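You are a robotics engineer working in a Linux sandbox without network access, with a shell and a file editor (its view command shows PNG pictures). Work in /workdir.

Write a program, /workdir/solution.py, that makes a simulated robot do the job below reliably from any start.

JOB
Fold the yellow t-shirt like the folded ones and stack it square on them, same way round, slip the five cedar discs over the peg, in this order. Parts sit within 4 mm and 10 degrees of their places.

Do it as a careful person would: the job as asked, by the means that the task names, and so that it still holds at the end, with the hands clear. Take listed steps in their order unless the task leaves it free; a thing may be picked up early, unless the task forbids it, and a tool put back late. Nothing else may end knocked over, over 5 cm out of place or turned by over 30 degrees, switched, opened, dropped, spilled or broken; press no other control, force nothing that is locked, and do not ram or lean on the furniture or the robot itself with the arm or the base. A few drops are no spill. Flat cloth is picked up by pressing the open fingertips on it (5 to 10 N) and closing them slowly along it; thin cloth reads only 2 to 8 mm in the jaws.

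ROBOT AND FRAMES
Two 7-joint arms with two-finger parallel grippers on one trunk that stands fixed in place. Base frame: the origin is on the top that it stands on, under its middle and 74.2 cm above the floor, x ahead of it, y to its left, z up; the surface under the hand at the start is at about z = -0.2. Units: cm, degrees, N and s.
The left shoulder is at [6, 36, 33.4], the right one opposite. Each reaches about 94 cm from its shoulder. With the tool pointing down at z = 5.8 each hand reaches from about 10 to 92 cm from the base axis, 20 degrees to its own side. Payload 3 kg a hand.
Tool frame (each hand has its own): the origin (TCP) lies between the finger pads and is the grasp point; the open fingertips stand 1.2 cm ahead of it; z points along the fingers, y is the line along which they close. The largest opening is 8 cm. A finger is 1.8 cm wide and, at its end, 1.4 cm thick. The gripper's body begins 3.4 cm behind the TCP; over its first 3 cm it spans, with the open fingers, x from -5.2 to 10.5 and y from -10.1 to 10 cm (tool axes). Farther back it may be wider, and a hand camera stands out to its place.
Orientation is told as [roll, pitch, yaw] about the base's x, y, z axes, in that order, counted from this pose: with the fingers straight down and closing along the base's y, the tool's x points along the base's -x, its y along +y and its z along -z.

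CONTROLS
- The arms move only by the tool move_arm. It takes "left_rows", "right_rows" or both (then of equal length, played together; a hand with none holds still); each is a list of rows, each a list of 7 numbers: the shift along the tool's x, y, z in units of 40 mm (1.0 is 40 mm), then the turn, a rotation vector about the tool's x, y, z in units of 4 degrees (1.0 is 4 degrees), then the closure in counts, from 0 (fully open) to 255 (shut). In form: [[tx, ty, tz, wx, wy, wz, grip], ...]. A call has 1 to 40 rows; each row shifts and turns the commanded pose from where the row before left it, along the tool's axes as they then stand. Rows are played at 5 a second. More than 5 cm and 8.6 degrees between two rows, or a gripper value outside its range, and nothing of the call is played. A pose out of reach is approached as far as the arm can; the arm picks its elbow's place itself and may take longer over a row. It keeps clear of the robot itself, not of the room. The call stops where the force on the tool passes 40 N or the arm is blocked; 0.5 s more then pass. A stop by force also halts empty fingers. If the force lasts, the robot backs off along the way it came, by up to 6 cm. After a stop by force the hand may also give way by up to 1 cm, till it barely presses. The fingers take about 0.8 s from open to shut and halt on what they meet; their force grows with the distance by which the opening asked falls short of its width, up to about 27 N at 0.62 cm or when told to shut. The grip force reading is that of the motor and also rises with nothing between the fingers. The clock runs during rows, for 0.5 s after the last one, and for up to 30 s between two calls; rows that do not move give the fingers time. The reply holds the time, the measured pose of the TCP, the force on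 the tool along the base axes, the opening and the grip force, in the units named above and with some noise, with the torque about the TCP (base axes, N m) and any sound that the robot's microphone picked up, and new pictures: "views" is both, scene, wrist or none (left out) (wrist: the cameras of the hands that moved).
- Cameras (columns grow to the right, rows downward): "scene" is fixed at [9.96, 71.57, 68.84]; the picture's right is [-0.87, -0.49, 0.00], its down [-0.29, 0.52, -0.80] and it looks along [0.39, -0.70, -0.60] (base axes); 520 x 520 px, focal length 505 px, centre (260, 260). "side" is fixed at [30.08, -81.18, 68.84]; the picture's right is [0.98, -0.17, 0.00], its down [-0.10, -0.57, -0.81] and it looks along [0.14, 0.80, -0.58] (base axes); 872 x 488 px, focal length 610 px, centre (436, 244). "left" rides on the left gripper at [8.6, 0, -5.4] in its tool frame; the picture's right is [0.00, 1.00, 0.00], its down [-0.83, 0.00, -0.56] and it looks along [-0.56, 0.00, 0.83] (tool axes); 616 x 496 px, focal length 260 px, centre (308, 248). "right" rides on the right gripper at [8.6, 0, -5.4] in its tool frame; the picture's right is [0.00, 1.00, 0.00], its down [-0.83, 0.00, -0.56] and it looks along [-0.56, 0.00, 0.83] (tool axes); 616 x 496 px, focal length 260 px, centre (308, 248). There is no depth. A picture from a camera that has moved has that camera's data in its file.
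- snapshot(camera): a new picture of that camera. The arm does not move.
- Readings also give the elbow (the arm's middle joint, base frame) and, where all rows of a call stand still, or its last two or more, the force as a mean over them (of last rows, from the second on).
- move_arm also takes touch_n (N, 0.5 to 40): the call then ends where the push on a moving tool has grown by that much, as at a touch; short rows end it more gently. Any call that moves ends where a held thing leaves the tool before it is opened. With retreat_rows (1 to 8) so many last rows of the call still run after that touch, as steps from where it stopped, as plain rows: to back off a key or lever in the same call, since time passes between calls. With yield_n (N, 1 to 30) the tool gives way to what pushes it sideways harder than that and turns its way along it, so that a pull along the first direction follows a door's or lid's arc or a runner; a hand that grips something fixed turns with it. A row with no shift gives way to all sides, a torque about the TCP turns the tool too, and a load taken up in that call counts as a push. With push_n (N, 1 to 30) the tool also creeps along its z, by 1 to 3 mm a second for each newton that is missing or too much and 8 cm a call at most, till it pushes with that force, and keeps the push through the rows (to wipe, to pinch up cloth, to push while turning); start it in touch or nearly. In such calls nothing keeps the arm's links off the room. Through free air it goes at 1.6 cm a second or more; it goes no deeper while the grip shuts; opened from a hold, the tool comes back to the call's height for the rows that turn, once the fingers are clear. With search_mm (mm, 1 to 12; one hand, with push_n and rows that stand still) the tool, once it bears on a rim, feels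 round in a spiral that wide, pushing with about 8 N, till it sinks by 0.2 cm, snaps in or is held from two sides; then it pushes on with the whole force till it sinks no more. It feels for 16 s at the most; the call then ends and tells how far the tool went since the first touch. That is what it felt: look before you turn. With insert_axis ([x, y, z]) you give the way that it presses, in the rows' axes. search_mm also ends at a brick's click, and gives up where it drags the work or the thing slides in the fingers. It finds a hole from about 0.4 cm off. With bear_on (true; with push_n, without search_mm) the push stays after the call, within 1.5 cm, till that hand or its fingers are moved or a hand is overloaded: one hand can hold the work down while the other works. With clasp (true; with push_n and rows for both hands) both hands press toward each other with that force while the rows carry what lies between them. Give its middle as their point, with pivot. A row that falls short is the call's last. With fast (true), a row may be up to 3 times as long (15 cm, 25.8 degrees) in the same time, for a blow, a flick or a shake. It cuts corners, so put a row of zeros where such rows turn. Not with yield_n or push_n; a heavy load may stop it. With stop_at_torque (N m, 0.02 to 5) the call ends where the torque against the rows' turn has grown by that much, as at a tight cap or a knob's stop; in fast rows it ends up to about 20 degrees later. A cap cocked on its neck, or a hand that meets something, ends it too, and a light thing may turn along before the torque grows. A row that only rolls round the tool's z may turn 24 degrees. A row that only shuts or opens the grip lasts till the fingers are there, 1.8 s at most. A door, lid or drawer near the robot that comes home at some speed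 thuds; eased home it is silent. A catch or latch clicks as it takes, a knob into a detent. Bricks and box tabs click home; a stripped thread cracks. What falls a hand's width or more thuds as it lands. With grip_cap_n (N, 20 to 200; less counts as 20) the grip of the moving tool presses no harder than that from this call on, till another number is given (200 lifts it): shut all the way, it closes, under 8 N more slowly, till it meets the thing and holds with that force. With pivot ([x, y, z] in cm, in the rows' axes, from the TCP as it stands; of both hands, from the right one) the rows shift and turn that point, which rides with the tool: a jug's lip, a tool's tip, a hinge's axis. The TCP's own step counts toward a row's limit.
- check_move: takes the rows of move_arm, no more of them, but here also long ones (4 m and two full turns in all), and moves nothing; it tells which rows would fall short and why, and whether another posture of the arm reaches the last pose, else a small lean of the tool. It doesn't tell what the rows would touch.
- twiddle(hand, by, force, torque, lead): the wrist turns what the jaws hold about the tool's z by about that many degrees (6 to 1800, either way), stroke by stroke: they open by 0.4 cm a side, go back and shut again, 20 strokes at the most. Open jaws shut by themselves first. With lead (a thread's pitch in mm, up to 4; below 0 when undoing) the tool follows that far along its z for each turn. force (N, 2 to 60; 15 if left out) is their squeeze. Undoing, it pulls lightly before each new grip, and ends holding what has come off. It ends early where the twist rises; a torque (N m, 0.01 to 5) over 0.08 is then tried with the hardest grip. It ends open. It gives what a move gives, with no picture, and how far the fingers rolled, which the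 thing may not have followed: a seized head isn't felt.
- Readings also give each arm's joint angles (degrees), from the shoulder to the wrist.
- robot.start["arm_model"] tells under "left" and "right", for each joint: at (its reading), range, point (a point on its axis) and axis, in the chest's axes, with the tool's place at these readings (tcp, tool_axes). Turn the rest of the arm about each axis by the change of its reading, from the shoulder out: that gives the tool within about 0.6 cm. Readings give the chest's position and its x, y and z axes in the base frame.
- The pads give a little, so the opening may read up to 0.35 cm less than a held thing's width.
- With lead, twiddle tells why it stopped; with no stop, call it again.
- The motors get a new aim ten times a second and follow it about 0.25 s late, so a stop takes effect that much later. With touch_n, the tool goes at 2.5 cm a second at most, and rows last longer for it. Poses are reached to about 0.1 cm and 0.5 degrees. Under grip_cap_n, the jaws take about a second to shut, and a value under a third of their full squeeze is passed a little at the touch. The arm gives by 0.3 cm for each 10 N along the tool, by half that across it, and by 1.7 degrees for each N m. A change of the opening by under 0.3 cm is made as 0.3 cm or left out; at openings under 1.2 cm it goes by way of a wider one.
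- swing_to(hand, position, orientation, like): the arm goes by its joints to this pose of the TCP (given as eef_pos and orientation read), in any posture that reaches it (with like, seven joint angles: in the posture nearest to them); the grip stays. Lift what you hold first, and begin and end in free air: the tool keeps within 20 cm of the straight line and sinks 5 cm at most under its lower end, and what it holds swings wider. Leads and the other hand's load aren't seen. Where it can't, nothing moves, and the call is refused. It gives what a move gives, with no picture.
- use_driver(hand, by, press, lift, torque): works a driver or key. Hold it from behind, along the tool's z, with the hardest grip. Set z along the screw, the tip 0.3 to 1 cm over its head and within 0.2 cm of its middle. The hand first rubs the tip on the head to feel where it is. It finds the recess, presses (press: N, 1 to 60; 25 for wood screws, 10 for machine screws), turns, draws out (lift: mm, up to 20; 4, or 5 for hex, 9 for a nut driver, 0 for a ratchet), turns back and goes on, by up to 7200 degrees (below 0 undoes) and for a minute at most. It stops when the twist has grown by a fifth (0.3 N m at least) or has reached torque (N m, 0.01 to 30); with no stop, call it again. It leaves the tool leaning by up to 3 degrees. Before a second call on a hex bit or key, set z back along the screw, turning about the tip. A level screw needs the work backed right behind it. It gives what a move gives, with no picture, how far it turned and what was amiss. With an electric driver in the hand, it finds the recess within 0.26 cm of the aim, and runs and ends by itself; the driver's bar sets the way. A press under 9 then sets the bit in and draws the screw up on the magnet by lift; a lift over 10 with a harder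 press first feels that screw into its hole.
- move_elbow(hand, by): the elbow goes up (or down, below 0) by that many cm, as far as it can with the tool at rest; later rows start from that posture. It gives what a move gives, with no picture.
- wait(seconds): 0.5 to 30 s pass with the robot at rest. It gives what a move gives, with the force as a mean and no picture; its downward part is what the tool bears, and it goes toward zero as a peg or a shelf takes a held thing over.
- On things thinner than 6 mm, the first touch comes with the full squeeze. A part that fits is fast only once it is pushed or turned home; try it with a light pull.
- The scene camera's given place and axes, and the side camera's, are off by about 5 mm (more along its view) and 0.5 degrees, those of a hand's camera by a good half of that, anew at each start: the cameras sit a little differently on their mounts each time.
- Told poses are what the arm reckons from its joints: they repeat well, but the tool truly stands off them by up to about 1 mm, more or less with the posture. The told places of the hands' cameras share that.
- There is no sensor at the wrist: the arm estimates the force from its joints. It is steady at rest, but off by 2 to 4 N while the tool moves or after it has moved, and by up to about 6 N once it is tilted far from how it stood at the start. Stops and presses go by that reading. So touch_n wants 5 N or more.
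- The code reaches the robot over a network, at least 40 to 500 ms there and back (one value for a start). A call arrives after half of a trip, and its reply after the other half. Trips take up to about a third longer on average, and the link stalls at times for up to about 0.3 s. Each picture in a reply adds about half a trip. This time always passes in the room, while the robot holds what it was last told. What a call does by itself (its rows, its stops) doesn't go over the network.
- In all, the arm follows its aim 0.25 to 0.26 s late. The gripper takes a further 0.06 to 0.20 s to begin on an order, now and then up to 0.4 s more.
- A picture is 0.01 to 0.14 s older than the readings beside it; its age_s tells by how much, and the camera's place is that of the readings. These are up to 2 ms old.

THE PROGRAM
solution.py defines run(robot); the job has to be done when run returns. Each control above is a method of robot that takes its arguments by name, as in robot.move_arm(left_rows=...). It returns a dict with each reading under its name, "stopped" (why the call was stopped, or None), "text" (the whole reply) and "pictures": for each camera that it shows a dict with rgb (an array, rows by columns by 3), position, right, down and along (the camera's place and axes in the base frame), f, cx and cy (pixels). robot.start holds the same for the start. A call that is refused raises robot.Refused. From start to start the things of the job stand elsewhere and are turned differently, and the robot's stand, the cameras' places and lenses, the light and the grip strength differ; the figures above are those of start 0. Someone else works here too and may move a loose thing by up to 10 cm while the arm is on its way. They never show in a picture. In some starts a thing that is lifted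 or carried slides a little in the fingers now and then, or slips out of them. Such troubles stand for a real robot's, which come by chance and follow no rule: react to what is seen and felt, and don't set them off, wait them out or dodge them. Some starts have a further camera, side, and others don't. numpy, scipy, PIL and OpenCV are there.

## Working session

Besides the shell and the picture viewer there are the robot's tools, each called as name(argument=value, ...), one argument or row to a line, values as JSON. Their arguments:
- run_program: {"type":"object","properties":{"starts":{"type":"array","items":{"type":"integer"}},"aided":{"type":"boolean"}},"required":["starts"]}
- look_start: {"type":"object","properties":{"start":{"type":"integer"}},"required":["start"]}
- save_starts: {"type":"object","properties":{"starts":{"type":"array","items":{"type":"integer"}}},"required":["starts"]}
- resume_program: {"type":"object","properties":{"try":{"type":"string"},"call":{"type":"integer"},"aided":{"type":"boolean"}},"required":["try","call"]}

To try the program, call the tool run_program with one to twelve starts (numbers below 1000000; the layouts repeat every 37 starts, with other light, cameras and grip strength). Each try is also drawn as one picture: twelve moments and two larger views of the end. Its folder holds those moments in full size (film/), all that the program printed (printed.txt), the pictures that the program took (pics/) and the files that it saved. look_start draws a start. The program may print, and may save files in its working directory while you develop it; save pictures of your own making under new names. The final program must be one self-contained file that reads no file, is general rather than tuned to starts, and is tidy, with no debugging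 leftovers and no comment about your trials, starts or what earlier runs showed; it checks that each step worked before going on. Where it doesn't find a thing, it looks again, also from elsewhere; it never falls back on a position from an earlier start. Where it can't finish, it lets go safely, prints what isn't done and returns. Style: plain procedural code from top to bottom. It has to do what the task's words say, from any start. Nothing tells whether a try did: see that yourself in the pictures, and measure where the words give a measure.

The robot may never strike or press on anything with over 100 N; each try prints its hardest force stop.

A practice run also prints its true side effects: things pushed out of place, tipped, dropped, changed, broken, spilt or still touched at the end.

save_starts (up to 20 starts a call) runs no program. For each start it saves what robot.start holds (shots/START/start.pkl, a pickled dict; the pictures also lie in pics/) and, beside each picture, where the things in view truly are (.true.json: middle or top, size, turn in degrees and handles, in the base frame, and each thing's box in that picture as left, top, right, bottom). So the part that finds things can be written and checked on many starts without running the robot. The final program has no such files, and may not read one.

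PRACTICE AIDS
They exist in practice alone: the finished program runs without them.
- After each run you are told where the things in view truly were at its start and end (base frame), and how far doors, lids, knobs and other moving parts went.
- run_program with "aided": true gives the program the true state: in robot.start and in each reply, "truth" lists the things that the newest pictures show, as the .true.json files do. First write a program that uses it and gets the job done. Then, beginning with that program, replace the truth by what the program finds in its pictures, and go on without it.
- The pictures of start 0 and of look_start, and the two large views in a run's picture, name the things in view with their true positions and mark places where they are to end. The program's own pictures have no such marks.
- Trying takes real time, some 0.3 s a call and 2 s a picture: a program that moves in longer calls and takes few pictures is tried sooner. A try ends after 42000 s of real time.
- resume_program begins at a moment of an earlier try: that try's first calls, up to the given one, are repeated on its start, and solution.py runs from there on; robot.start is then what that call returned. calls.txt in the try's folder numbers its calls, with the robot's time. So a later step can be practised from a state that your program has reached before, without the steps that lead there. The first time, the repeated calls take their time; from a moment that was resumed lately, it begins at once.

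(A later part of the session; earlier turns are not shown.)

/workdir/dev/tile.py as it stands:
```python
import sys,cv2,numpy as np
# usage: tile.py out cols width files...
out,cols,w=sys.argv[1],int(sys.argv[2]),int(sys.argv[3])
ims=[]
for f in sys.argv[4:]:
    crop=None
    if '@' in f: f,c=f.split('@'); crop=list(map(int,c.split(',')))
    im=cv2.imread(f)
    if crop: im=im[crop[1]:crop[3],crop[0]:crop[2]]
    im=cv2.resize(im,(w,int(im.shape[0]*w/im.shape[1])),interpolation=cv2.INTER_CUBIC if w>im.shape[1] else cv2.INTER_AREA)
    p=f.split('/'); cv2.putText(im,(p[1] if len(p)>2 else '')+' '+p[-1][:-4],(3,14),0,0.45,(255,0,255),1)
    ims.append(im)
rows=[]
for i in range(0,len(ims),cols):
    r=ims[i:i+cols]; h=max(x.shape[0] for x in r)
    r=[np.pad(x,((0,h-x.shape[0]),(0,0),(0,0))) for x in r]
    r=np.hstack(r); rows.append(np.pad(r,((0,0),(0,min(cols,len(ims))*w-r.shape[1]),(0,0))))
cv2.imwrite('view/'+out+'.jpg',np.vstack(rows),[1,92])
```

```bash
cd /workdir; for s in 424 432 436 439; do echo "=== $s"; grep -v "pinch True\|stretched to\|find_peg\|  discs\|lower\|touch\|plan_grasp" runs/022_start$s/log.txt | cut -c1-170 | head -70; done
```

```text
=== 424
[  3.4    5] look o01 area 307 whole (0.22, 9.4)
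[ 18.4   18] survey True z -0.59 [61.6, 21.7] -11.0 [21.7, 18.4] work [49.3, -19.3] -12.0 {'centre': [61.0, 21.7, 3.3], 'yaw': 79.0} [-0.6, 9.0]
[ 20.4   20] look o02 area 317 whole (0.22, 10.0)
[ 38.8  266]    trail_out None
[ 40.7  269] look o03 area 571 whole (0.38, 4.7)
[ 40.7  270]    tips cost -11 lay 0 run 32/29
[ 65.7  571] look o04 area 1009 whole (0.67, 3.4)
[ 65.7  573]    diagonal cost 120 lay 0 run 32/29
[ 99.2  929] look o05 area 883 whole (0.59, 4.2)
[ 99.2  931]    tips cost -12 lay 0 run 32/29
[134.8 1300] look o06 area 1000 whole (0.67, 2.8)
[134.8 1302]    diagonal cost 130 lay 0 run 32/29
[160.7 1477] look o07 area 845 whole (0.56, 4.1)
[160.7 1479]    edge cost 47 lay 0 run 41/38
[186.5 2005]    remark: ['right hand short: row 15 (row 15: joint 1, 7 at its end (1 is at the shoulder); short by 1.0 cm and 0.0 degrees)'] [0.32, 0.4] [[-164, -21, 155,
[198.7 2047] look o08 area 1227 whole (0.8, 3.8)
[198.7 2049]    crease cost 0 lay 0 run 36/33
[222.3 2249] look o09 area 1137 whole (0.75, 3.1)
[238.4 2359]    fold_second_side 195.5617537172599
[250.6 2369] look o10 area 729 whole (0.49, 4.0)
[272.1 2660]    remark: ['left hand short: row 7 (row 7: the arm would meet the other arm; short by 3.6 cm and 0.0 degrees)'] [0.68, 0.94] [[18, 37, 50, 91, -52, 68, 98]]
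[276.1 2752]    remark: ['stopped in row 11 (left hand): the force on the tool passed its limit at 43 N (the readings are from after the stop) (hand on the other arm)'] [
[276.1 2752]    GO FAILED {'left': ([50.1, 29.9, 32.9, -100.5, 3.6, 19.7], [47.8, 2.0, 32.7, -37.1, -13.3, 7.0], 19.0, [17.0, 42.0, 63.6]), 'right': ([48.1, 19.0, 32.9, 7
[287.9 2958]    trail_out None
[287.9 2958]    give_up_hold False
[287.9 2958]    stack_on_pile False
[301.3 2974] look o11 area 365 whole (0.24, 6.8)
[324.0 3212]    trail_out None
[326.0 3219] look o12 area 669 whole (0.45, 3.2)
[326.0 3220]    tips cost -18 lay 0 run 32/29
[333.4 3252]    remark: ['stopped in row 6 (right hand): the force on the tool passed its limit at 49 N (the readings are from after the stop)'] [0.79, 1.48] []
[353.8 3408] look o13 area 1111 whole (0.74, 2.0)
[353.8 3409]    edge cost 47 lay 0 run 41/38
[394.1 3637] look o14 area 1379 whole (0.9, 2.2)
[394.1 3639]    crease cost 0 lay 0 run 36/33
[420.9 3787] look o15 area 1101 whole (0.73, 2.8)
[444.9 3958]    fold_second_side 180.59648682125388
[449.6 3963] look o16 area 727 whole (0.48, 3.8)
[468.2 4215]    remark: ['left hand short: row 7 (row 7: the arm would meet the other arm; short by 1.6 cm and 0.0 degrees)'] [0.79, 0.5] [[34, 14, 34, 112, -33, 54, 87]]
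[469.9 4243]    remark: ['left hand short: row 1 (row 1: the arm would meet the other arm; short by 1.5 cm and 0.0 degrees)'] [0.79, 0.5] [[34, 14, 34, 112, -33, 54, 86]]
[471.5 4264]    remark: ['left hand short: row 1 (row 1: the arm would meet the other arm; short by 1.4 cm and 0.0 degrees)'] [0.79, 0.5] [[34, 14, 34, 112, -33, 54, 86]]
[471.5 4264]    GO FAILED {'left': ([50.1, 29.8, 32.9, -101.0, 3.8, 19.6], [35.1, -19.0, 29.5, 0.5, -19.9, -0.4], 19.1, [15.0, 24.3, 62.5]), 'right': ([48.0, 19.0, 32.9, 
[473.5 4285]    remark: ['left hand short: row 1 (row 1: the arm would meet the other arm; short by 3.5 cm and 0.0 degrees)'] [4.0, 0.5] [[34, 14, 34, 112, -33, 54, 86]]
[475.1 4298]    remark: ['left hand short: row 1 (row 1: the arm would meet the other arm; short by 3.5 cm and 0.0 degrees)'] [4.0, 0.5] [[34, 14, 34, 112, -33, 54, 86]]
[479.0 4327]    remark: ['left hand short: row 1 (row 1: the arm would meet the other arm; short by 3.2 cm and 0.0 degrees)'] [4.0, 0.5] [[133, 32, -75, 113, 18, 50, 54]]
[479.0 4327]    GO FAILED {'left': ([32.7, -19.0, 36.1, 0.5, -19.9, -0.4], [34.9, -19.0, 29.7, 0.4, -19.8, -0.2], 7.3, [-1.0, 16.9, 58.9])}
[480.6 4338]    remark: ['left hand short: row 1 (row 1: the arm would meet the other arm; short by 9.0 cm and 12.0 degrees)'] [7.99, 0.5] [[134, 32, -75, 113, 17, 49, 53
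[482.3 4350]    remark: ['left hand short: row 1 (row 1: the arm would meet the other arm; short by 9.0 cm and 12.0 degrees)'] [7.99, 0.5] [[133, 30, -74, 113, 15, 49, 54
[484.3 4364]    remark: ['left hand short: row 1 (row 1: the arm would meet the other arm; short by 9.0 cm and 12.0 degrees)'] [7.99, 0.5] [[138, 47, -84, 112, 37, 56, 41
[484.3 4364]    GO FAILED {'left': ([46.0, 26.0, 34.0, -60.0, 0.0, 0.0], [35.0, -18.7, 29.7, -0.1, -19.8, -0.2], 16.3, [-6.0, 13.9, 54.2])}
[498.7 4516]    trail_out None
[498.7 4516]    give_up_hold False
[498.7 4516]    stack_on_pile False
[500.6 4519] look o17 area 383 whole (0.25, 7.5)
[518.9 4677]    trail_out None
=== 432
[  2.2    4] look o01 area 299 whole (0.21, 9.2)
[ 15.7   16] survey True z -0.86 [50.2, 17.8] 3.5 [21.9, 18.4] work [49.0, -24.7] 2.5 {'centre': [50.0, 17.9, 3.0], 'yaw': 93.0} [-0.9, 8.7]
[ 18.5   20] look o02 area 313 whole (0.21, 10.1)
[ 38.1  292]    trail_out None
[ 40.8  295] look o03 area 508 whole (0.35, 6.6)
[ 40.8  296]    tips cost -11 lay 0 run 32/29
[ 65.5  589] look o04 area 985 whole (0.66, 3.6)
[ 65.5  591]    diagonal cost 90 lay 0 run 32/29
[ 91.4  864] look o05 area 1038 whole (0.71, 1.8)
[ 91.4  865]    edge cost 46 lay 0 run 41/38
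[123.0 1209] look o06 area 1346 whole (0.9, 1.9)
[123.0 1211]    crease cost 0 lay 0 run 36/33
[154.3 1371] look o07 area 1122 whole (0.76, 2.4)
[170.5 1475]    fold_second_side 40.100143988475885
[174.7 1480] look o08 area 746 whole (0.51, 2.5)
[196.2 1826]    stack_on_pile True
[199.6 1830] look o09 area 419 whole (0.28, 8.7)
[199.6 1830] FINAL fault 1.6 at [-0.4, 0.4] 3.0 size [23.3, 20.5] fill 0.88 {'top_z': 7.8} [[-8.0, -3.0], [-7.4, 7.1], [-5.3, -5.0], [-3.5, 2.1], [-11.1, 0.8]]
[217.3 1850] locate_peg True [31.52, 17.58, 8.74] {'centre': [45.9, 18.2, 3.9], 'yaw': 92.0, 'foot_top_z': [-0.9, 8.7]}
[247.4 1892]    fetch_disc True [7.99, 5.6]
[262.7 1907]    grip_centred True [7.99, 3.47]
[277.6 1938]    slip_over_peg True [7.99, 5.58]
[306.0 1975]    fetch_disc True [7.99, 5.63]
[319.7 1989]    grip_centred True [7.99, 3.53]
[331.9 2016]    slip_over_peg True [7.99, 5.63]
[359.3 2052]    fetch_disc True [7.99, 5.56]
[375.7 2068]    grip_centred True [7.99, 3.53]
[388.1 2104]    slip_over_peg True [7.99, 5.62]
[415.2 2140]    fetch_disc True [7.99, 5.58]
[432.1 2156]    grip_centred True [7.99, 3.47]
[445.1 2183]    slip_over_peg True [7.99, 5.58]
[474.5 2223]    fetch_disc True [7.99, 5.58]
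[488.8 2237]    grip_centred True [7.99, 3.53]
[500.3 2260]    slip_over_peg True [7.99, 5.62]
[505.2 2266]    thread_discs True [7.99, 7.99]
=== 436
[  3.3    5] look o01 area 312 whole (0.21, 9.4)
[ 18.3   17] survey True z -0.62 [56.4, 13.7] -31.0 [22.1, 18.6] work [32.0, -21.6] -30.0 {'centre': [55.9, 13.8, 3.3], 'yaw': 61.0} [-0.6, 9.0]
[ 20.5   20] look o02 area 323 whole (0.21, 10.0)
[ 40.4  257]    trail_out None
[ 43.5  261] look o03 area 575 whole (0.39, 4.3)
[ 43.5  262]    tips cost -8 lay 0 run 32/29
[ 51.5  312]    remark: ['stopped in row 5 (right hand): the force on the tool passed its limit at 59 N (the readings are from after the stop)'] [1.47, 1.54] []
[ 80.6  653] look o04 area 1029 whole (0.69, 2.8)
[ 80.6  654]    edge cost 50 lay 0 run 40/37
[101.6  910]    remark: ['left hand short: row 8 (row 8: the arm would meet the other arm; short by 2.8 cm and 3.0 degrees)'] [0.32, 0.22] [[56, -5, 22, 134, -11, 47, 14]
[104.1  947]    remark: ["left hand short: row 4 (row 4: the arm would meet the robot's body; short by 5.1 cm and 5.0 degrees)"] [0.32, 0.22] [[62, -4, 32, 120, -15, 66, 
[106.5  981]    remark: ["left hand short: row 2 (row 2: the arm would meet the robot's body; short by 5.0 cm and 5.0 degrees)"] [0.32, 0.22] [[62, -4, 32, 119, -15, 67, 
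[106.5  981]    GO FAILED {'left': ([-1.9, -18.6, 40.9, -50.0, -20.2, -3.9], [6.8, -16.5, 35.5, -59.0, -16.0, -1.5], 2.6, [4.4, 29.8, 65.4]), 'right': ([21.0, -45.9, 40.9
[123.6 1196]    trail_out None
[123.6 1196]    give_up_hold False
[131.3 1202] look o05 area 444 whole (0.3, 4.4)
[131.3 1203]    tips cost -4 lay 0 run 32/29
[164.6 1479] look o06 area 849 whole (0.57, 3.0)
[164.6 1480]    diagonal cost 107 lay 0 run 32/29
[202.8 1804] look o07 area 900 whole (0.61, 2.9)
[202.8 1806]    edge cost 85 lay 0 run 40/37
[209.7 1811]    remark: ['left hand short: row 11 (row 11: joint 2, 4 at its end (1 is at the shoulder); short by 3.6 cm and 2.0 degrees)'] [2.94, 3.01] [[-9, -99, 72, 17
[211.6 1813]    remark: ['left hand short: row 1 (row 1: joint 2, 4 at its end (1 is at the shoulder); short by 3.3 cm and 2.0 degrees)'] [2.94, 3.01] [[-8, -99, 73, 174,
[213.4 1815]    remark: ['left hand short: row 1 (row 1: joint 2, 4 at its end (1 is at the shoulder); short by 3.1 cm and 2.0 degrees)'] [2.94, 3.01] [[-8, -99, 73, 174,
[213.4 1815]    GO FAILED {'left': ([13.7, 11.4, 14.2, -43.5, -7.2, 6.9], [23.6, 15.6, 20.3, -48.4, -4.5, 4.7], -8.5, [-24.3, 24.0, 31.0]), 'right': ([42.7, -16.1, 14.2, 
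[213.4 1815]    pinch False [('left', 2.94, 0.1, 20.9), ('right', 3.01, 0.1, 14.8)]
[215.5 1817]    give_up_hold False
[218.0 1820] look o08 area 901 whole (0.61, 2.9)
[218.0 1821]    edge cost 45 lay 0 run 40/37
[223.2 1825]    remark: ['left hand short: row 11 (row 11: joint 2, 4 at its end (1 is at the shoulder); short by 3.6 cm and 2.0 degrees)'] [2.98, 2.98] [[-9, -99, 73, 17
[225.1 1827]    remark: ['left hand short: row 1 (row 1: joint 2, 4 at its end (1 is at the shoulder); short by 3.2 cm and 2.0 degrees)'] [2.98, 2.98] [[-8, -99, 73, 174,
[226.9 1828]    remark: ['left hand short: row 1 (row 1: joint 2, 4 at its end (1 is at the shoulder); short by 3.0 cm and 2.0 degrees)'] [2.98, 2.98] [[-8, -99, 74, 174,
[226.9 1828]    GO FAILED {'left': ([13.9, 11.5, 14.2, -44.1, -7.2, 7.0], [23.8, 15.7, 20.2, -49.3, -4.8, 4.2], -8.6, [-24.3, 24.0, 30.9]), 'right': ([42.6, -16.3, 14.2, 
[226.9 1828]    pinch False [('left', 2.98, 0.1, 20.8), ('right', 2.98, 0.1, 14.8)]
[229.1 1830]    give_up_hold False
[231.7 1833] look o09 area 900 whole (0.61, 2.9)
[231.7 1834]    edge cost 85 lay 0 run 40/37
[237.4 1839]    remark: ['left hand short: row 11 (row 11: joint 2, 4 at its end (1 is at the shoulder); short by 3.1 cm and 2.0 degrees)'] [2.94, 3.01] [[-8, -99, 73, 17
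[239.2 1841]    remark: ['left hand short: row 1 (row 1: joint 2, 4 at its end (1 is at the shoulder); short by 2.8 cm and 1.0 degrees)'] [2.94, 3.01] [[-8, -99, 74, 174,
[241.0 1843]    remark: ['left hand short: row 1 (row 1: joint 2, 4 at its end (1 is at the shoulder); short by 2.5 cm and 1.0 degrees)'] [2.94, 3.01] [[-7, -99, 74, 174,
[241.0 1843]    GO FAILED {'left': ([14.2, 11.4, 14.2, -44.5, -7.1, 7.0], [23.6, 15.3, 19.9, -49.0, -4.8, 4.8], -8.5, [-24.4, 24.4, 30.8]), 'right': ([42.7, -16.6, 14.2, 
[241.0 1843]    pinch False [('left', 2.94, 0.1, 20.6), ('right', 3.01, 0.1, 14.8)]
[243.2 1844]    give_up_hold False
[245.8 1847] look o10 area 902 whole (0.61, 2.9)
[245.8 1849]    edge cost 125 lay 0 run 40/37
[251.2 1853]    remark: ['left hand short: row 11 (row 11: joint 2, 4 at its end (1 is at the shoulder); short by 3.5 cm and 2.0 degrees)'] [2.98, 3.01] [[-8, -99, 73, 17
[253.0 1855]    remark: ['left hand short: row 1 (row 1: joint 2, 4 at its end (1 is at the shoulder); short by 3.1 cm and 2.0 degrees)'] [2.98, 3.01] [[-7, -99, 74, 174,
[254.9 1857]    remark: ['left hand short: row 1 (row 1: joint 2, 4 at its end (1 is at the shoulder); short by 2.8 cm and 2.0 degrees)'] [2.98, 3.01] [[-6, -99, 74, 174,
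[254.9 1857]    GO FAILED {'left': ([13.9, 11.1, 14.2, -44.1, -7.2, 7.0], [23.5, 15.3, 20.0, -48.7, -4.9, 4.6], -8.2, [-24.5, 24.6, 30.8]), 'right': ([42.7, -16.7, 14.2, 
[254.9 1857]    pinch False [('left', 2.98, 0.1, 20.6), ('right', 3.01, 0.2, 14.8)]
[257.0 1858]    give_up_hold False
[259.5 1861] look o11 area 901 whole (0.61, 2.9)
[259.5 1863]    edge cost 125 lay 0 run 40/37
[264.9 1867]    remark: ['left hand short: row 11 (row 11: joint 2, 4 at its end (1 is at the shoulder); short by 3.6 cm and 2.0 degrees)'] [2.98, 2.94] [[-8, -99, 73, 17
[266.7 1869]    remark: ['left hand short: row 1 (row 1: joint 2, 4 at its end (1 is at the shoulder); short by 3.3 cm and 2.0 degrees)'] [2.98, 2.94] [[-8, -99, 73, 174,
[268.5 1871]    remark: ['left hand short: row 1 (row 1: joint 2, 4 at its end (1 is at the shoulder); short by 3.1 cm and 2.0 degrees)'] [2.98, 2.94] [[-7, -99, 73, 174,
[268.5 1871]    GO FAILED {'left': ([13.7, 11.4, 14.2, -43.6, -7.2, 6.9], [23.7, 15.5, 20.3, -49.0, -4.7, 4.5], -8.5, [-24.3, 24.2, 31.0]), 'right': ([42.7, -16.2, 14.2, 
[268.5 1871]    pinch False [('left', 2.98, 0.1, 20.9), ('right', 2.94, 0.1, 14.8)]
[270.9 1873]    give_up_hold False
[274.1 1876] look o12 area 901 whole (0.61, 2.9)
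[274.1 1878]    edge cost 125 lay 0 run 40/37
[280.3 1883]    remark: ['left hand short: row 11 (row 11: joint 2, 4 at its end (1 is at the shoulder); short by 3.5 cm and 2.0 degrees)'] [2.98, 3.01] [[-10, -98, 72, 1
[282.2 1885]    remark: ['left hand short: row 1 (row 1: joint 2, 4 at its end (1 is at the shoulder); short by 3.2 cm and 2.0 degrees)'] [2.98, 3.01] [[-9, -99, 73, 174,
[284.0 1886]    remark: ['left hand short: row 1 (row 1: joint 2, 4 at its end (1 is at the shoulder); short by 3.0 cm and 2.0 degrees)'] [2.98, 3.01] [[-8, -98, 73, 174,
[284.0 1886]    GO FAILED {'left': ([14.1, 11.6, 14.2, -44.6, -7.1, 7.0], [24.0, 15.7, 20.2, -49.4, -4.6, 4.5], -8.6, [-24.1, 23.7, 31.1]), 'right': ([42.6, -16.5, 14.2, 
[284.0 1886]    pinch False [('left', 2.98, 0.0, 20.8), ('right', 3.01, 0.2, 14.7)]
[286.2 1888]    give_up_hold False
[288.6 1891] look o13 area 901 whole (0.61, 2.9)
[288.6 1893]    edge cost 125 lay 0 run 40/37
[294.1 1897]    remark: ['left hand short: row 11 (row 11: joint 2, 4 at its end (1 is at the shoulder); short by 3.4 cm and 2.0 degrees)'] [3.01, 3.01] [[-8, -99, 73, 17
=== 439
[  2.7    4] look o01 area 309 whole (0.22, 9.2)
[ 16.5   16] survey True z -0.87 [56.2, 0.9] -3.0 [22.1, 18.5] work [51.3, -41.6] -2.0 {'centre': [55.9, 0.8, 3.0], 'yaw': 89.0} [-0.9, 8.7]
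[ 18.7   18] look o02 area 324 whole (0.22, 10.1)
[ 37.1  281]    trail_out None
[ 39.7  287] look o03 area 549 whole (0.37, 4.6)
[ 39.7  289]    tips cost -18 lay 0 run 32/29
[ 65.5  596] look o04 area 1029 whole (0.67, 3.1)
[ 65.5  597]    diagonal cost 110 lay 0 run 32/29
[ 71.1  602]    remark: ['left hand short: row 12 (row 12: the arm would meet the other arm; short by 7.6 cm and 2.0 degrees)'] [2.95, 2.99] [[36, 32, 29, 107, -27, 39, 3
[ 73.9  604]    remark: ['left hand short: row 2 (row 2: the arm would meet the other arm; short by 8.2 cm and 2.0 degrees)'] [2.95, 2.99] [[45, 29, 20, 108, -20, 37, 28]
[ 76.2  606]    remark: ['left hand short: row 2 (row 2: the arm would meet the other arm; short by 8.2 cm and 2.0 degrees)'] [2.95, 2.99] [[26, 35, 41, 107, -37, 42, 38]
[ 76.2  606]    GO FAILED {'left': ([34.5, -30.2, 13.9, -46.4, -6.9, 7.2], [36.1, -22.7, 16.6, -48.4, -5.9, 6.3], 7.1, [24.5, 21.0, 55.8]), 'right': ([64.1, -61.2, 13.9, 
[ 76.2  606]    pinch False [('left', 2.95, 0.1, 17.5), ('right', 2.99, 0.1, 14.8)]
[ 78.2  607]    remark: ['left hand short: row 1 (row 1: the arm would meet the other arm; short by 2.9 cm and 0.0 degrees)'] [3.96, 4.0] [[26, 34, 41, 107, -36, 43, 38]]
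[ 80.3  609]    remark: ['left hand short: row 1 (row 1: the arm would meet the other arm; short by 1.1 cm and 0.0 degrees)'] [3.96, 4.0] [[44, 26, 21, 109, -18, 39, 27]]
[ 83.1  611]    give_up_hold False
[ 90.5  618] look o05 area 1026 whole (0.67, 3.1)
[ 90.5  619]    diagonal cost 112 lay 0 run 32/29
[115.4  904] look o06 area 989 whole (0.65, 2.9)
[115.4  906]    edge cost 52 lay 0 run 41/38
[147.0 1248] look o07 area 1380 whole (0.9, 1.9)
[147.0 1251]    crease cost 12 lay 8 run 36/33
[174.1 1419]    remark: ['right hand short: row 15 (row 15: joint 1, 7 at its end (1 is at the shoulder); short by 0.8 cm and 1.0 degrees)'] [0.36, 0.25] [[-164, -42, 144
[176.0 1435]    remark: ['right hand short: row 2 (row 2: joint 1, 7 at its end (1 is at the shoulder); short by 2.0 cm and 1.0 degrees)'] [0.36, 0.25] [[-164, -42, 144, 
[177.7 1452]    remark: ['right hand short: row 1 (row 1: joint 1, 7 at its end (1 is at the shoulder); short by 1.8 cm and 1.0 degrees)'] [0.36, 0.25] [[-164, -42, 144, 
[177.7 1452]    GO FAILED {'left': ([26.2, -32.2, 1.9, -30.0, 9.0, 15.6], [26.2, -32.3, 1.9, -30.0, 9.2, 15.5], 2.9, [29.6, 14.6, 40.6]), 'right': ([59.0, -51.2, 1.9, 150
[180.0 1472]    give_up_hold False
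[186.2 1478] look o08 area 1072 whole (0.69, 3.9)
[186.2 1480]    crease cost 34 lay 24 run 27/33
[198.2 1540]    pinch False [('left', 0.0, 14.8, 1.4), ('right', 0.29, 22.8, 1.5)]
[200.9 1565]    give_up_hold False
[204.2 1569] look o09 area 1062 whole (0.69, 3.7)
[204.2 1570]    crease cost 64 lay 24 run 27/33
[218.1 1664]    remark: ['left hand short: row 7 (row 7: the arm would meet the other arm; short by 1.8 cm and 2.0 degrees)'] [0.4, 0.25] [[8, 45, 76, 101, -40, 61, 57]]
[230.8 1837] look o10 area 795 whole (0.52, 4.2)
[230.8 1837]    fold_second_side None
[231.8 1838] look o11 area 795 whole (0.52, 4.2)
[231.8 1840]    diagonal cost 93 lay 0 run 32/29
[237.8 1845]    remark: ['left hand short: row 13 (row 13: the arm would meet the other arm; short by 5.7 cm and 4.0 degrees)'] [2.95, 3.02] [[34, 34, 42, 110, -56, 45, 8
[240.8 1848]    remark: ['left hand short: row 2 (row 2: the arm would meet the other arm; short by 5.7 cm and 4.0 degrees)'] [2.95, 3.02] [[50, 28, 24, 112, -43, 38, 82]
[243.5 1850]    remark: ['left hand short: row 2 (row 2: the arm would meet the other arm; short by 5.7 cm and 4.0 degrees)'] [2.95, 3.02] [[19, 48, 63, 108, -73, 59, 94]
[243.5 1850]    GO FAILED {'left': ([25.2, -30.1, 13.9, -19.5, -18.9, 6.7], [27.0, -25.2, 15.8, -23.2, -17.0, 5.9], -3.0, [28.2, 20.6, 51.8]), 'right': ([58.6, -42.0, 13.
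[243.5 1850]    pinch False [('left', 2.95, 0.0, 16.6), ('right', 3.02, 0.1, 14.8)]
[245.9 1852]    remark: ['left hand short: row 2 (row 2: the arm would meet the other arm; short by 3.4 cm and 0.0 degrees)'] [3.96, 4.03] [[17, 44, 67, 110, -69, 60, 93]
[247.7 1853]    remark: ['left hand short: row 1 (row 1: the arm would meet the other arm; short by 3.2 cm and 0.0 degrees)'] [3.96, 4.03] [[20, 40, 62, 110, -64, 56, 91]
[249.7 1855]    remark: ['left hand short: row 1 (row 1: the arm would meet the other arm; short by 3.2 cm and 0.0 degrees)'] [3.96, 4.03] [[12, 56, 77, 109, -79, 70, 95]
[249.7 1855]    GO FAILED {'left': ([25.0, -24.4, 22.4, -23.1, -17.1, 5.9], [25.9, -24.7, 19.3, -23.1, -17.1, 5.9], 0.8, [30.9, 22.4, 49.6]), 'right': ([60.9, -42.8, 20.5
[249.7 1855]    give_up_hold False
[261.3 1866] look o12 area 793 whole (0.52, 4.2)
[261.3 1867]    diagonal cost 95 lay 0 run 32/29
[267.1 1872]    remark: ['left hand short: row 13 (row 13: the arm would meet the other arm; short by 3.3 cm and 2.0 degrees)'] [2.99, 3.02] [[51, 33, 26, 106, -47, 41, 8
[269.8 1875]    remark: ['left hand short: row 1 (row 1: the arm would meet the other arm; short by 3.4 cm and 2.0 degrees)'] [2.99, 3.02] [[62, 31, 13, 107, -38, 38, 81]
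[272.4 1877]    remark: ['left hand short: row 1 (row 1: the arm would meet the other arm; short by 3.4 cm and 2.0 degrees)'] [2.99, 3.02] [[26, 49, 59, 104, -72, 58, 96]
[272.4 1877]    GO FAILED {'left': ([25.3, -30.4, 13.9, -19.1, -18.9, 6.5], [26.5, -27.5, 15.0, -21.1, -18.2, 6.1], -3.1, [26.9, 18.2, 51.1]), 'right': ([59.5, -42.3, 13.
[272.4 1877]    pinch False [('left', 2.99, 0.0, 15.9), ('right', 3.02, 0.1, 14.8)]
[274.2 1879]    remark: ['left hand short: row 1 (row 1: the arm would meet the other arm; short by 3.4 cm and 0.0 degrees)'] [4.0, 4.03] [[25, 49, 60, 104, -73, 59, 96]]
[276.5 1881]    remark: ['left hand short: row 1 (row 1: the arm would meet the other arm; short by 1.7 cm and 0.0 degrees)'] [4.0, 4.03] [[43, 33, 35, 107, -51, 45, 88]]
[278.5 1882]    remark: ['left hand short: row 1 (row 1: the arm would meet the other arm; short by 1.6 cm and 0.0 degrees)'] [4.0, 4.03] [[33, 39, 49, 106, -61, 52, 92]]
[278.5 1882]    GO FAILED {'left': ([24.3, -26.8, 21.6, -21.1, -18.2, 6.1], [25.9, -27.3, 16.8, -21.1, -18.2, 6.1], -1.6, [22.9, 17.8, 54.6]), 'right': ([61.7, -43.0, 20.
[278.5 1882]    give_up_hold False
[281.6 1886] look o13 area 794 whole (0.52, 4.2)
[281.6 1888]    diagonal cost 135 lay 0 run 32/29
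[287.4 1893]    remark: ['left hand short: row 14 (row 14: the arm would meet the other arm; short by 3.3 cm and 2.0 degrees)'] [3.02, 2.95] [[36, 39, 44, 105, -60, 49, 9
[289.4 1894]    remark: ['left hand short: row 1 (row 1: the arm would meet the other arm; short by 3.3 cm and 2.0 degrees)'] [3.02, 2.95] [[48, 34, 29, 106, -49, 42, 87]
[291.7 1897]    remark: ['left hand short: row 1 (row 1: the arm would meet the other arm; short by 3.4 cm and 2.0 degrees)'] [3.02, 2.95] [[24, 50, 60, 104, -74, 60, 96]
[291.7 1897]    GO FAILED {'left': ([25.3, -30.5, 13.9, -18.9, -18.9, 6.5], [26.3, -27.4, 14.7, -21.1, -18.0, 6.0], -3.2, [27.6, 18.4, 50.4]), 'right': ([59.5, -42.2, 13.
[291.7 1897]    pinch False [('left', 3.02, 0.0, 15.6), ('right', 2.95, 0.0, 14.8)]
[293.7 1898]    remark: ['left hand short: row 1 (row 1: the arm would meet the other arm; short by 2.8 cm and 0.0 degrees)', 'right hand short: row 1 (row 1: the arm wou
[297.0 1901]    remark: ['left hand short: row 1 (row 1: the arm would meet the other arm; short by 1.0 cm and 0.0 degrees)', 'stopped in row 2 (left hand): the arm was b
[297.0 1901]    GO FAILED {'left': ([24.1, -26.7, 21.3, -21.1, -18.0, 6.0], [26.0, -27.3, 15.5, -21.1, -17.9, 6.1], -1.6, [18.3, 16.1, 56.2]), 'right': ([61.7, -42.9, 20.
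```

```bash
cd /workdir; python dev/tile.py a 5 400 runs/022_start407/o0[2-9].png runs/022_start407/o1*.png runs/022_start407/o2*.png
```

```text
(no output)
```

View /workdir/view/a.jpg

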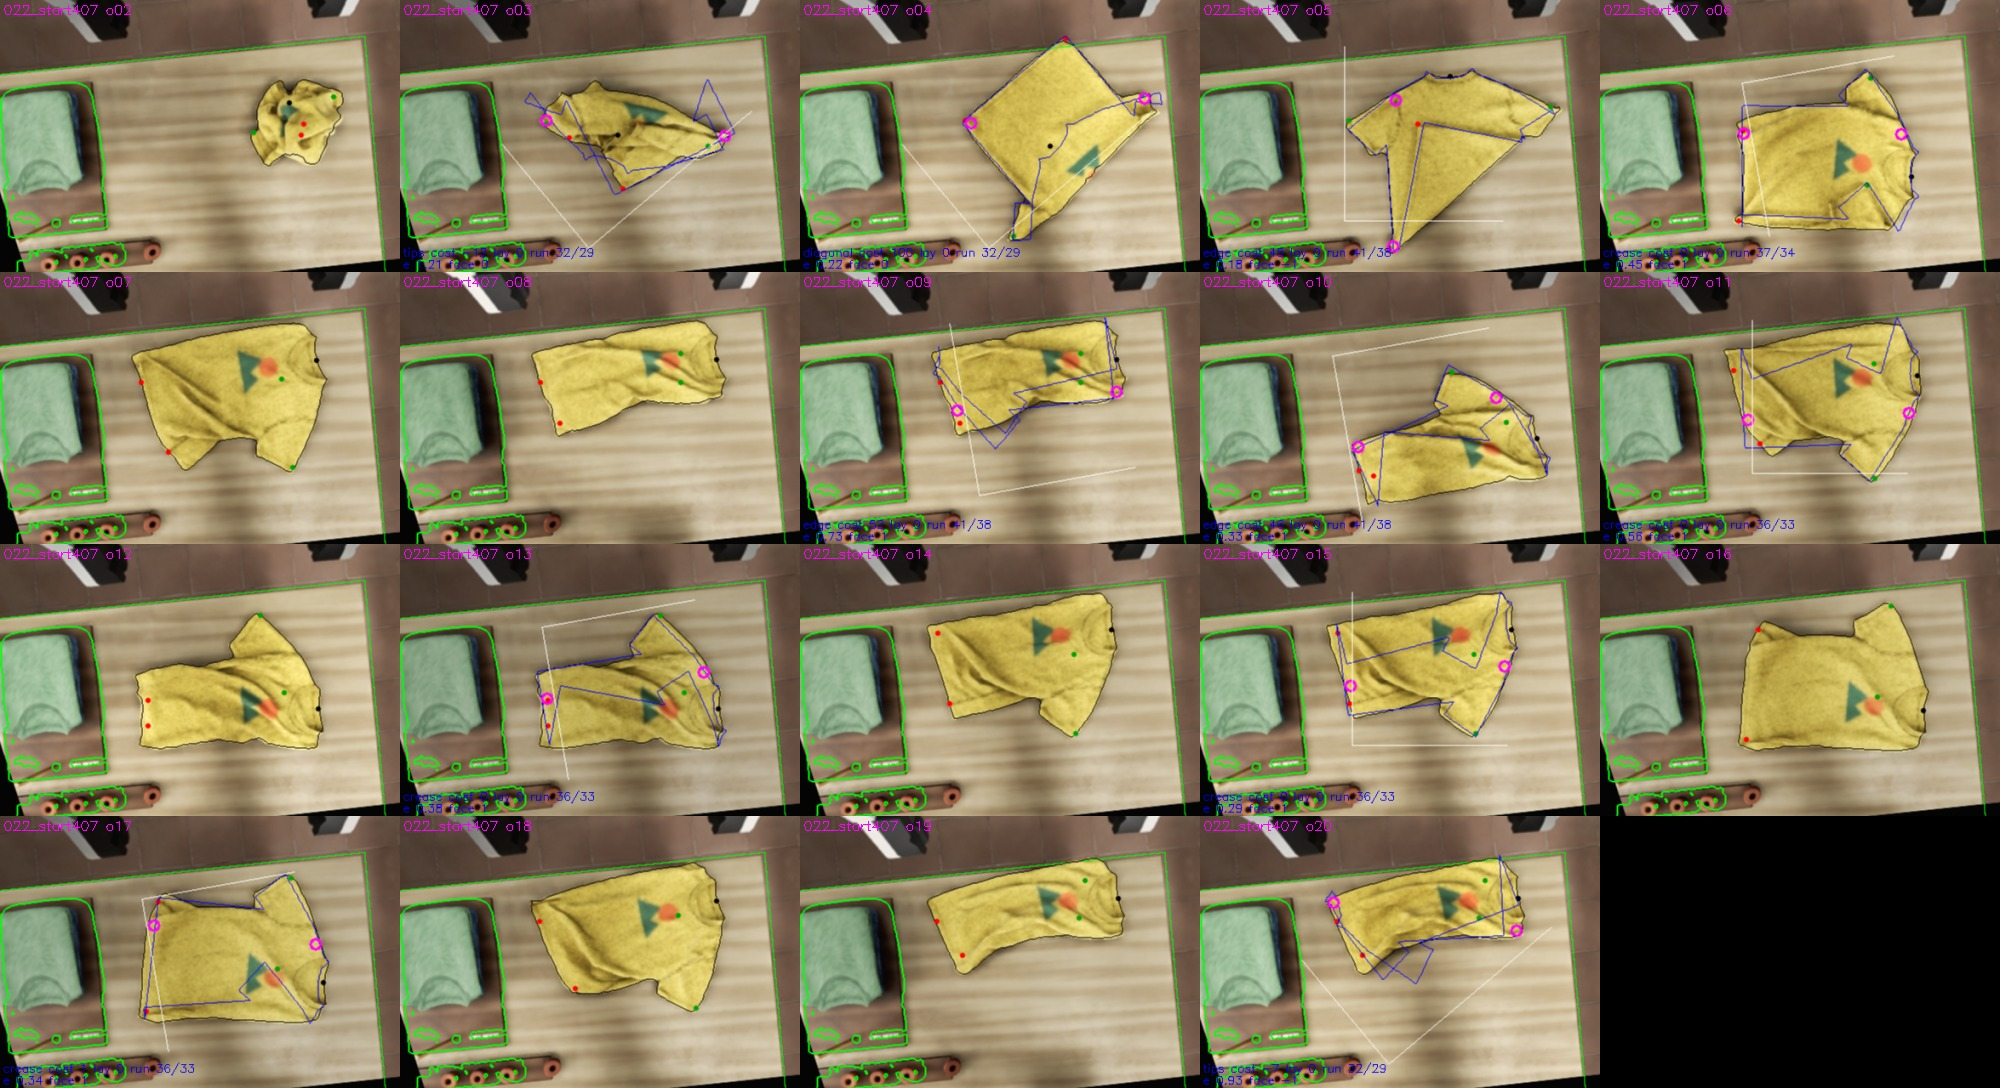

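View /workdir/runs/022_start432/final1.png

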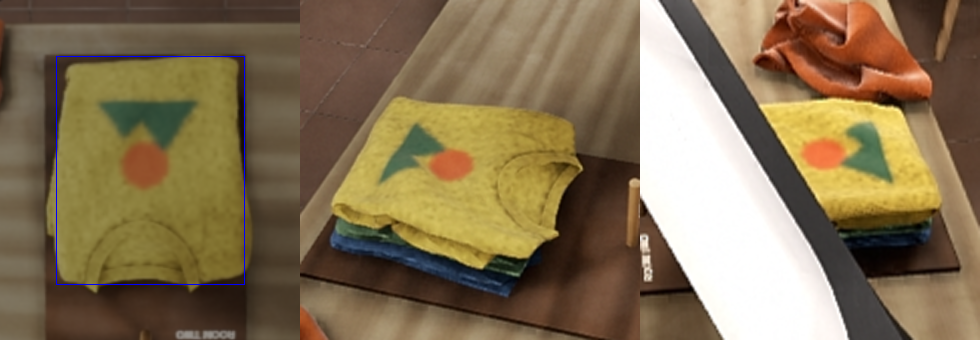

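```bash
cd /workdir; R=runs/022_start; python dev/tile.py a 5 400 ${R}421/o0[3-8].png ${R}421/o1[1-6].png ${R}424/o0[4-9].png ${R}424/o1[03456].png ${R}432/o0[4-8].png ${R}439/o0[78].png; python dev/tile.py b 5 400 ${R}413/o0[3-6].png ${R}413/o09.png ${R}413/o1[13].png ${R}416/o0[3-9].png ${R}416/o1[124].png ${R}436/o0[467].png; head -c 900 ${R}407/calls.txt; ls ${R}407 | head -20; cat dev/fk.py
```

```text
1 1.6 s move_arm
2 1.9 s snapshot
3 4.4 s move_arm
4 4.8 s snapshot
5 5.3 s snapshot
6 9.0 s move_arm
7 10.7 s move_arm
8 14.5 s move_arm
9 16.3 s move_arm
10 18.0 s move_arm
11 21.1 s move_arm
12 21.5 s snapshot
13 24.1 s move_arm
14 24.5 s snapshot
15 26.6 s move_arm
16 28.3 s move_arm
17 30.8 s move_arm
18 34.2 s move_arm
19 38.2 s move_arm
20 43.0 s move_arm
21 44.5 s move_arm
22 46.0 s move_arm
23 48.1 s move_arm
24 48.5 s snapshot
25 52.8 s move_arm
26 54.7 s move_arm
27 62.4 s move_arm
28 63.9 s move_arm
29 66.9 s move_arm
30 71.0 s move_arm
31 74.3 s move_arm
32 75.8 s move_arm
33 77.1 s move_arm
34 80.3 s move_arm
35 80.6 s snapshot
36 85.7 s move_arm
37 88.3 s move_arm
38 96.2 s move_arm
39 99.0 s move_arm
40 102.7 s move_arm
41 106.7 s move_arm
42 109.0 s move_arm
43 111.0 s move_arm
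44 113.9 s move_arm
45 116.2 s swing_to
46 117.3 s move_arm
47 122.9 s swing_to
48 125.2 s movcalls.txt
film
film.png
log.txt
o01.pkl
o01.png
o02.pkl
o02.png
o03.pkl
o03.png
o04.pkl
o04.png
o05.pkl
o05.png
o06.pkl
o06.png
o07.pkl
o07.png
o08.pkl
o08.png
import pickle,numpy as np
from scipy.spatial.transform import Rotation as Ro
AM=pickle.load(open('/workdir/shots/0/start.pkl','rb'))['arm_model']
def fk(h,j):
    m=AM[h]; P=np.array(m['point']+[m['tcp']]); A=np.array(m['axis']+m['tool_axes'])
    for i in range(7):
        R=Ro.from_rotvec(A[i]/np.linalg.norm(A[i])*(j[i]-m['at'][i]),degrees=True)
        P[i+1:]=P[i]+R.apply(P[i+1:]-P[i]); A[i+1:]=R.apply(A[i+1:])
    return P+[0,0,33.4],A
```

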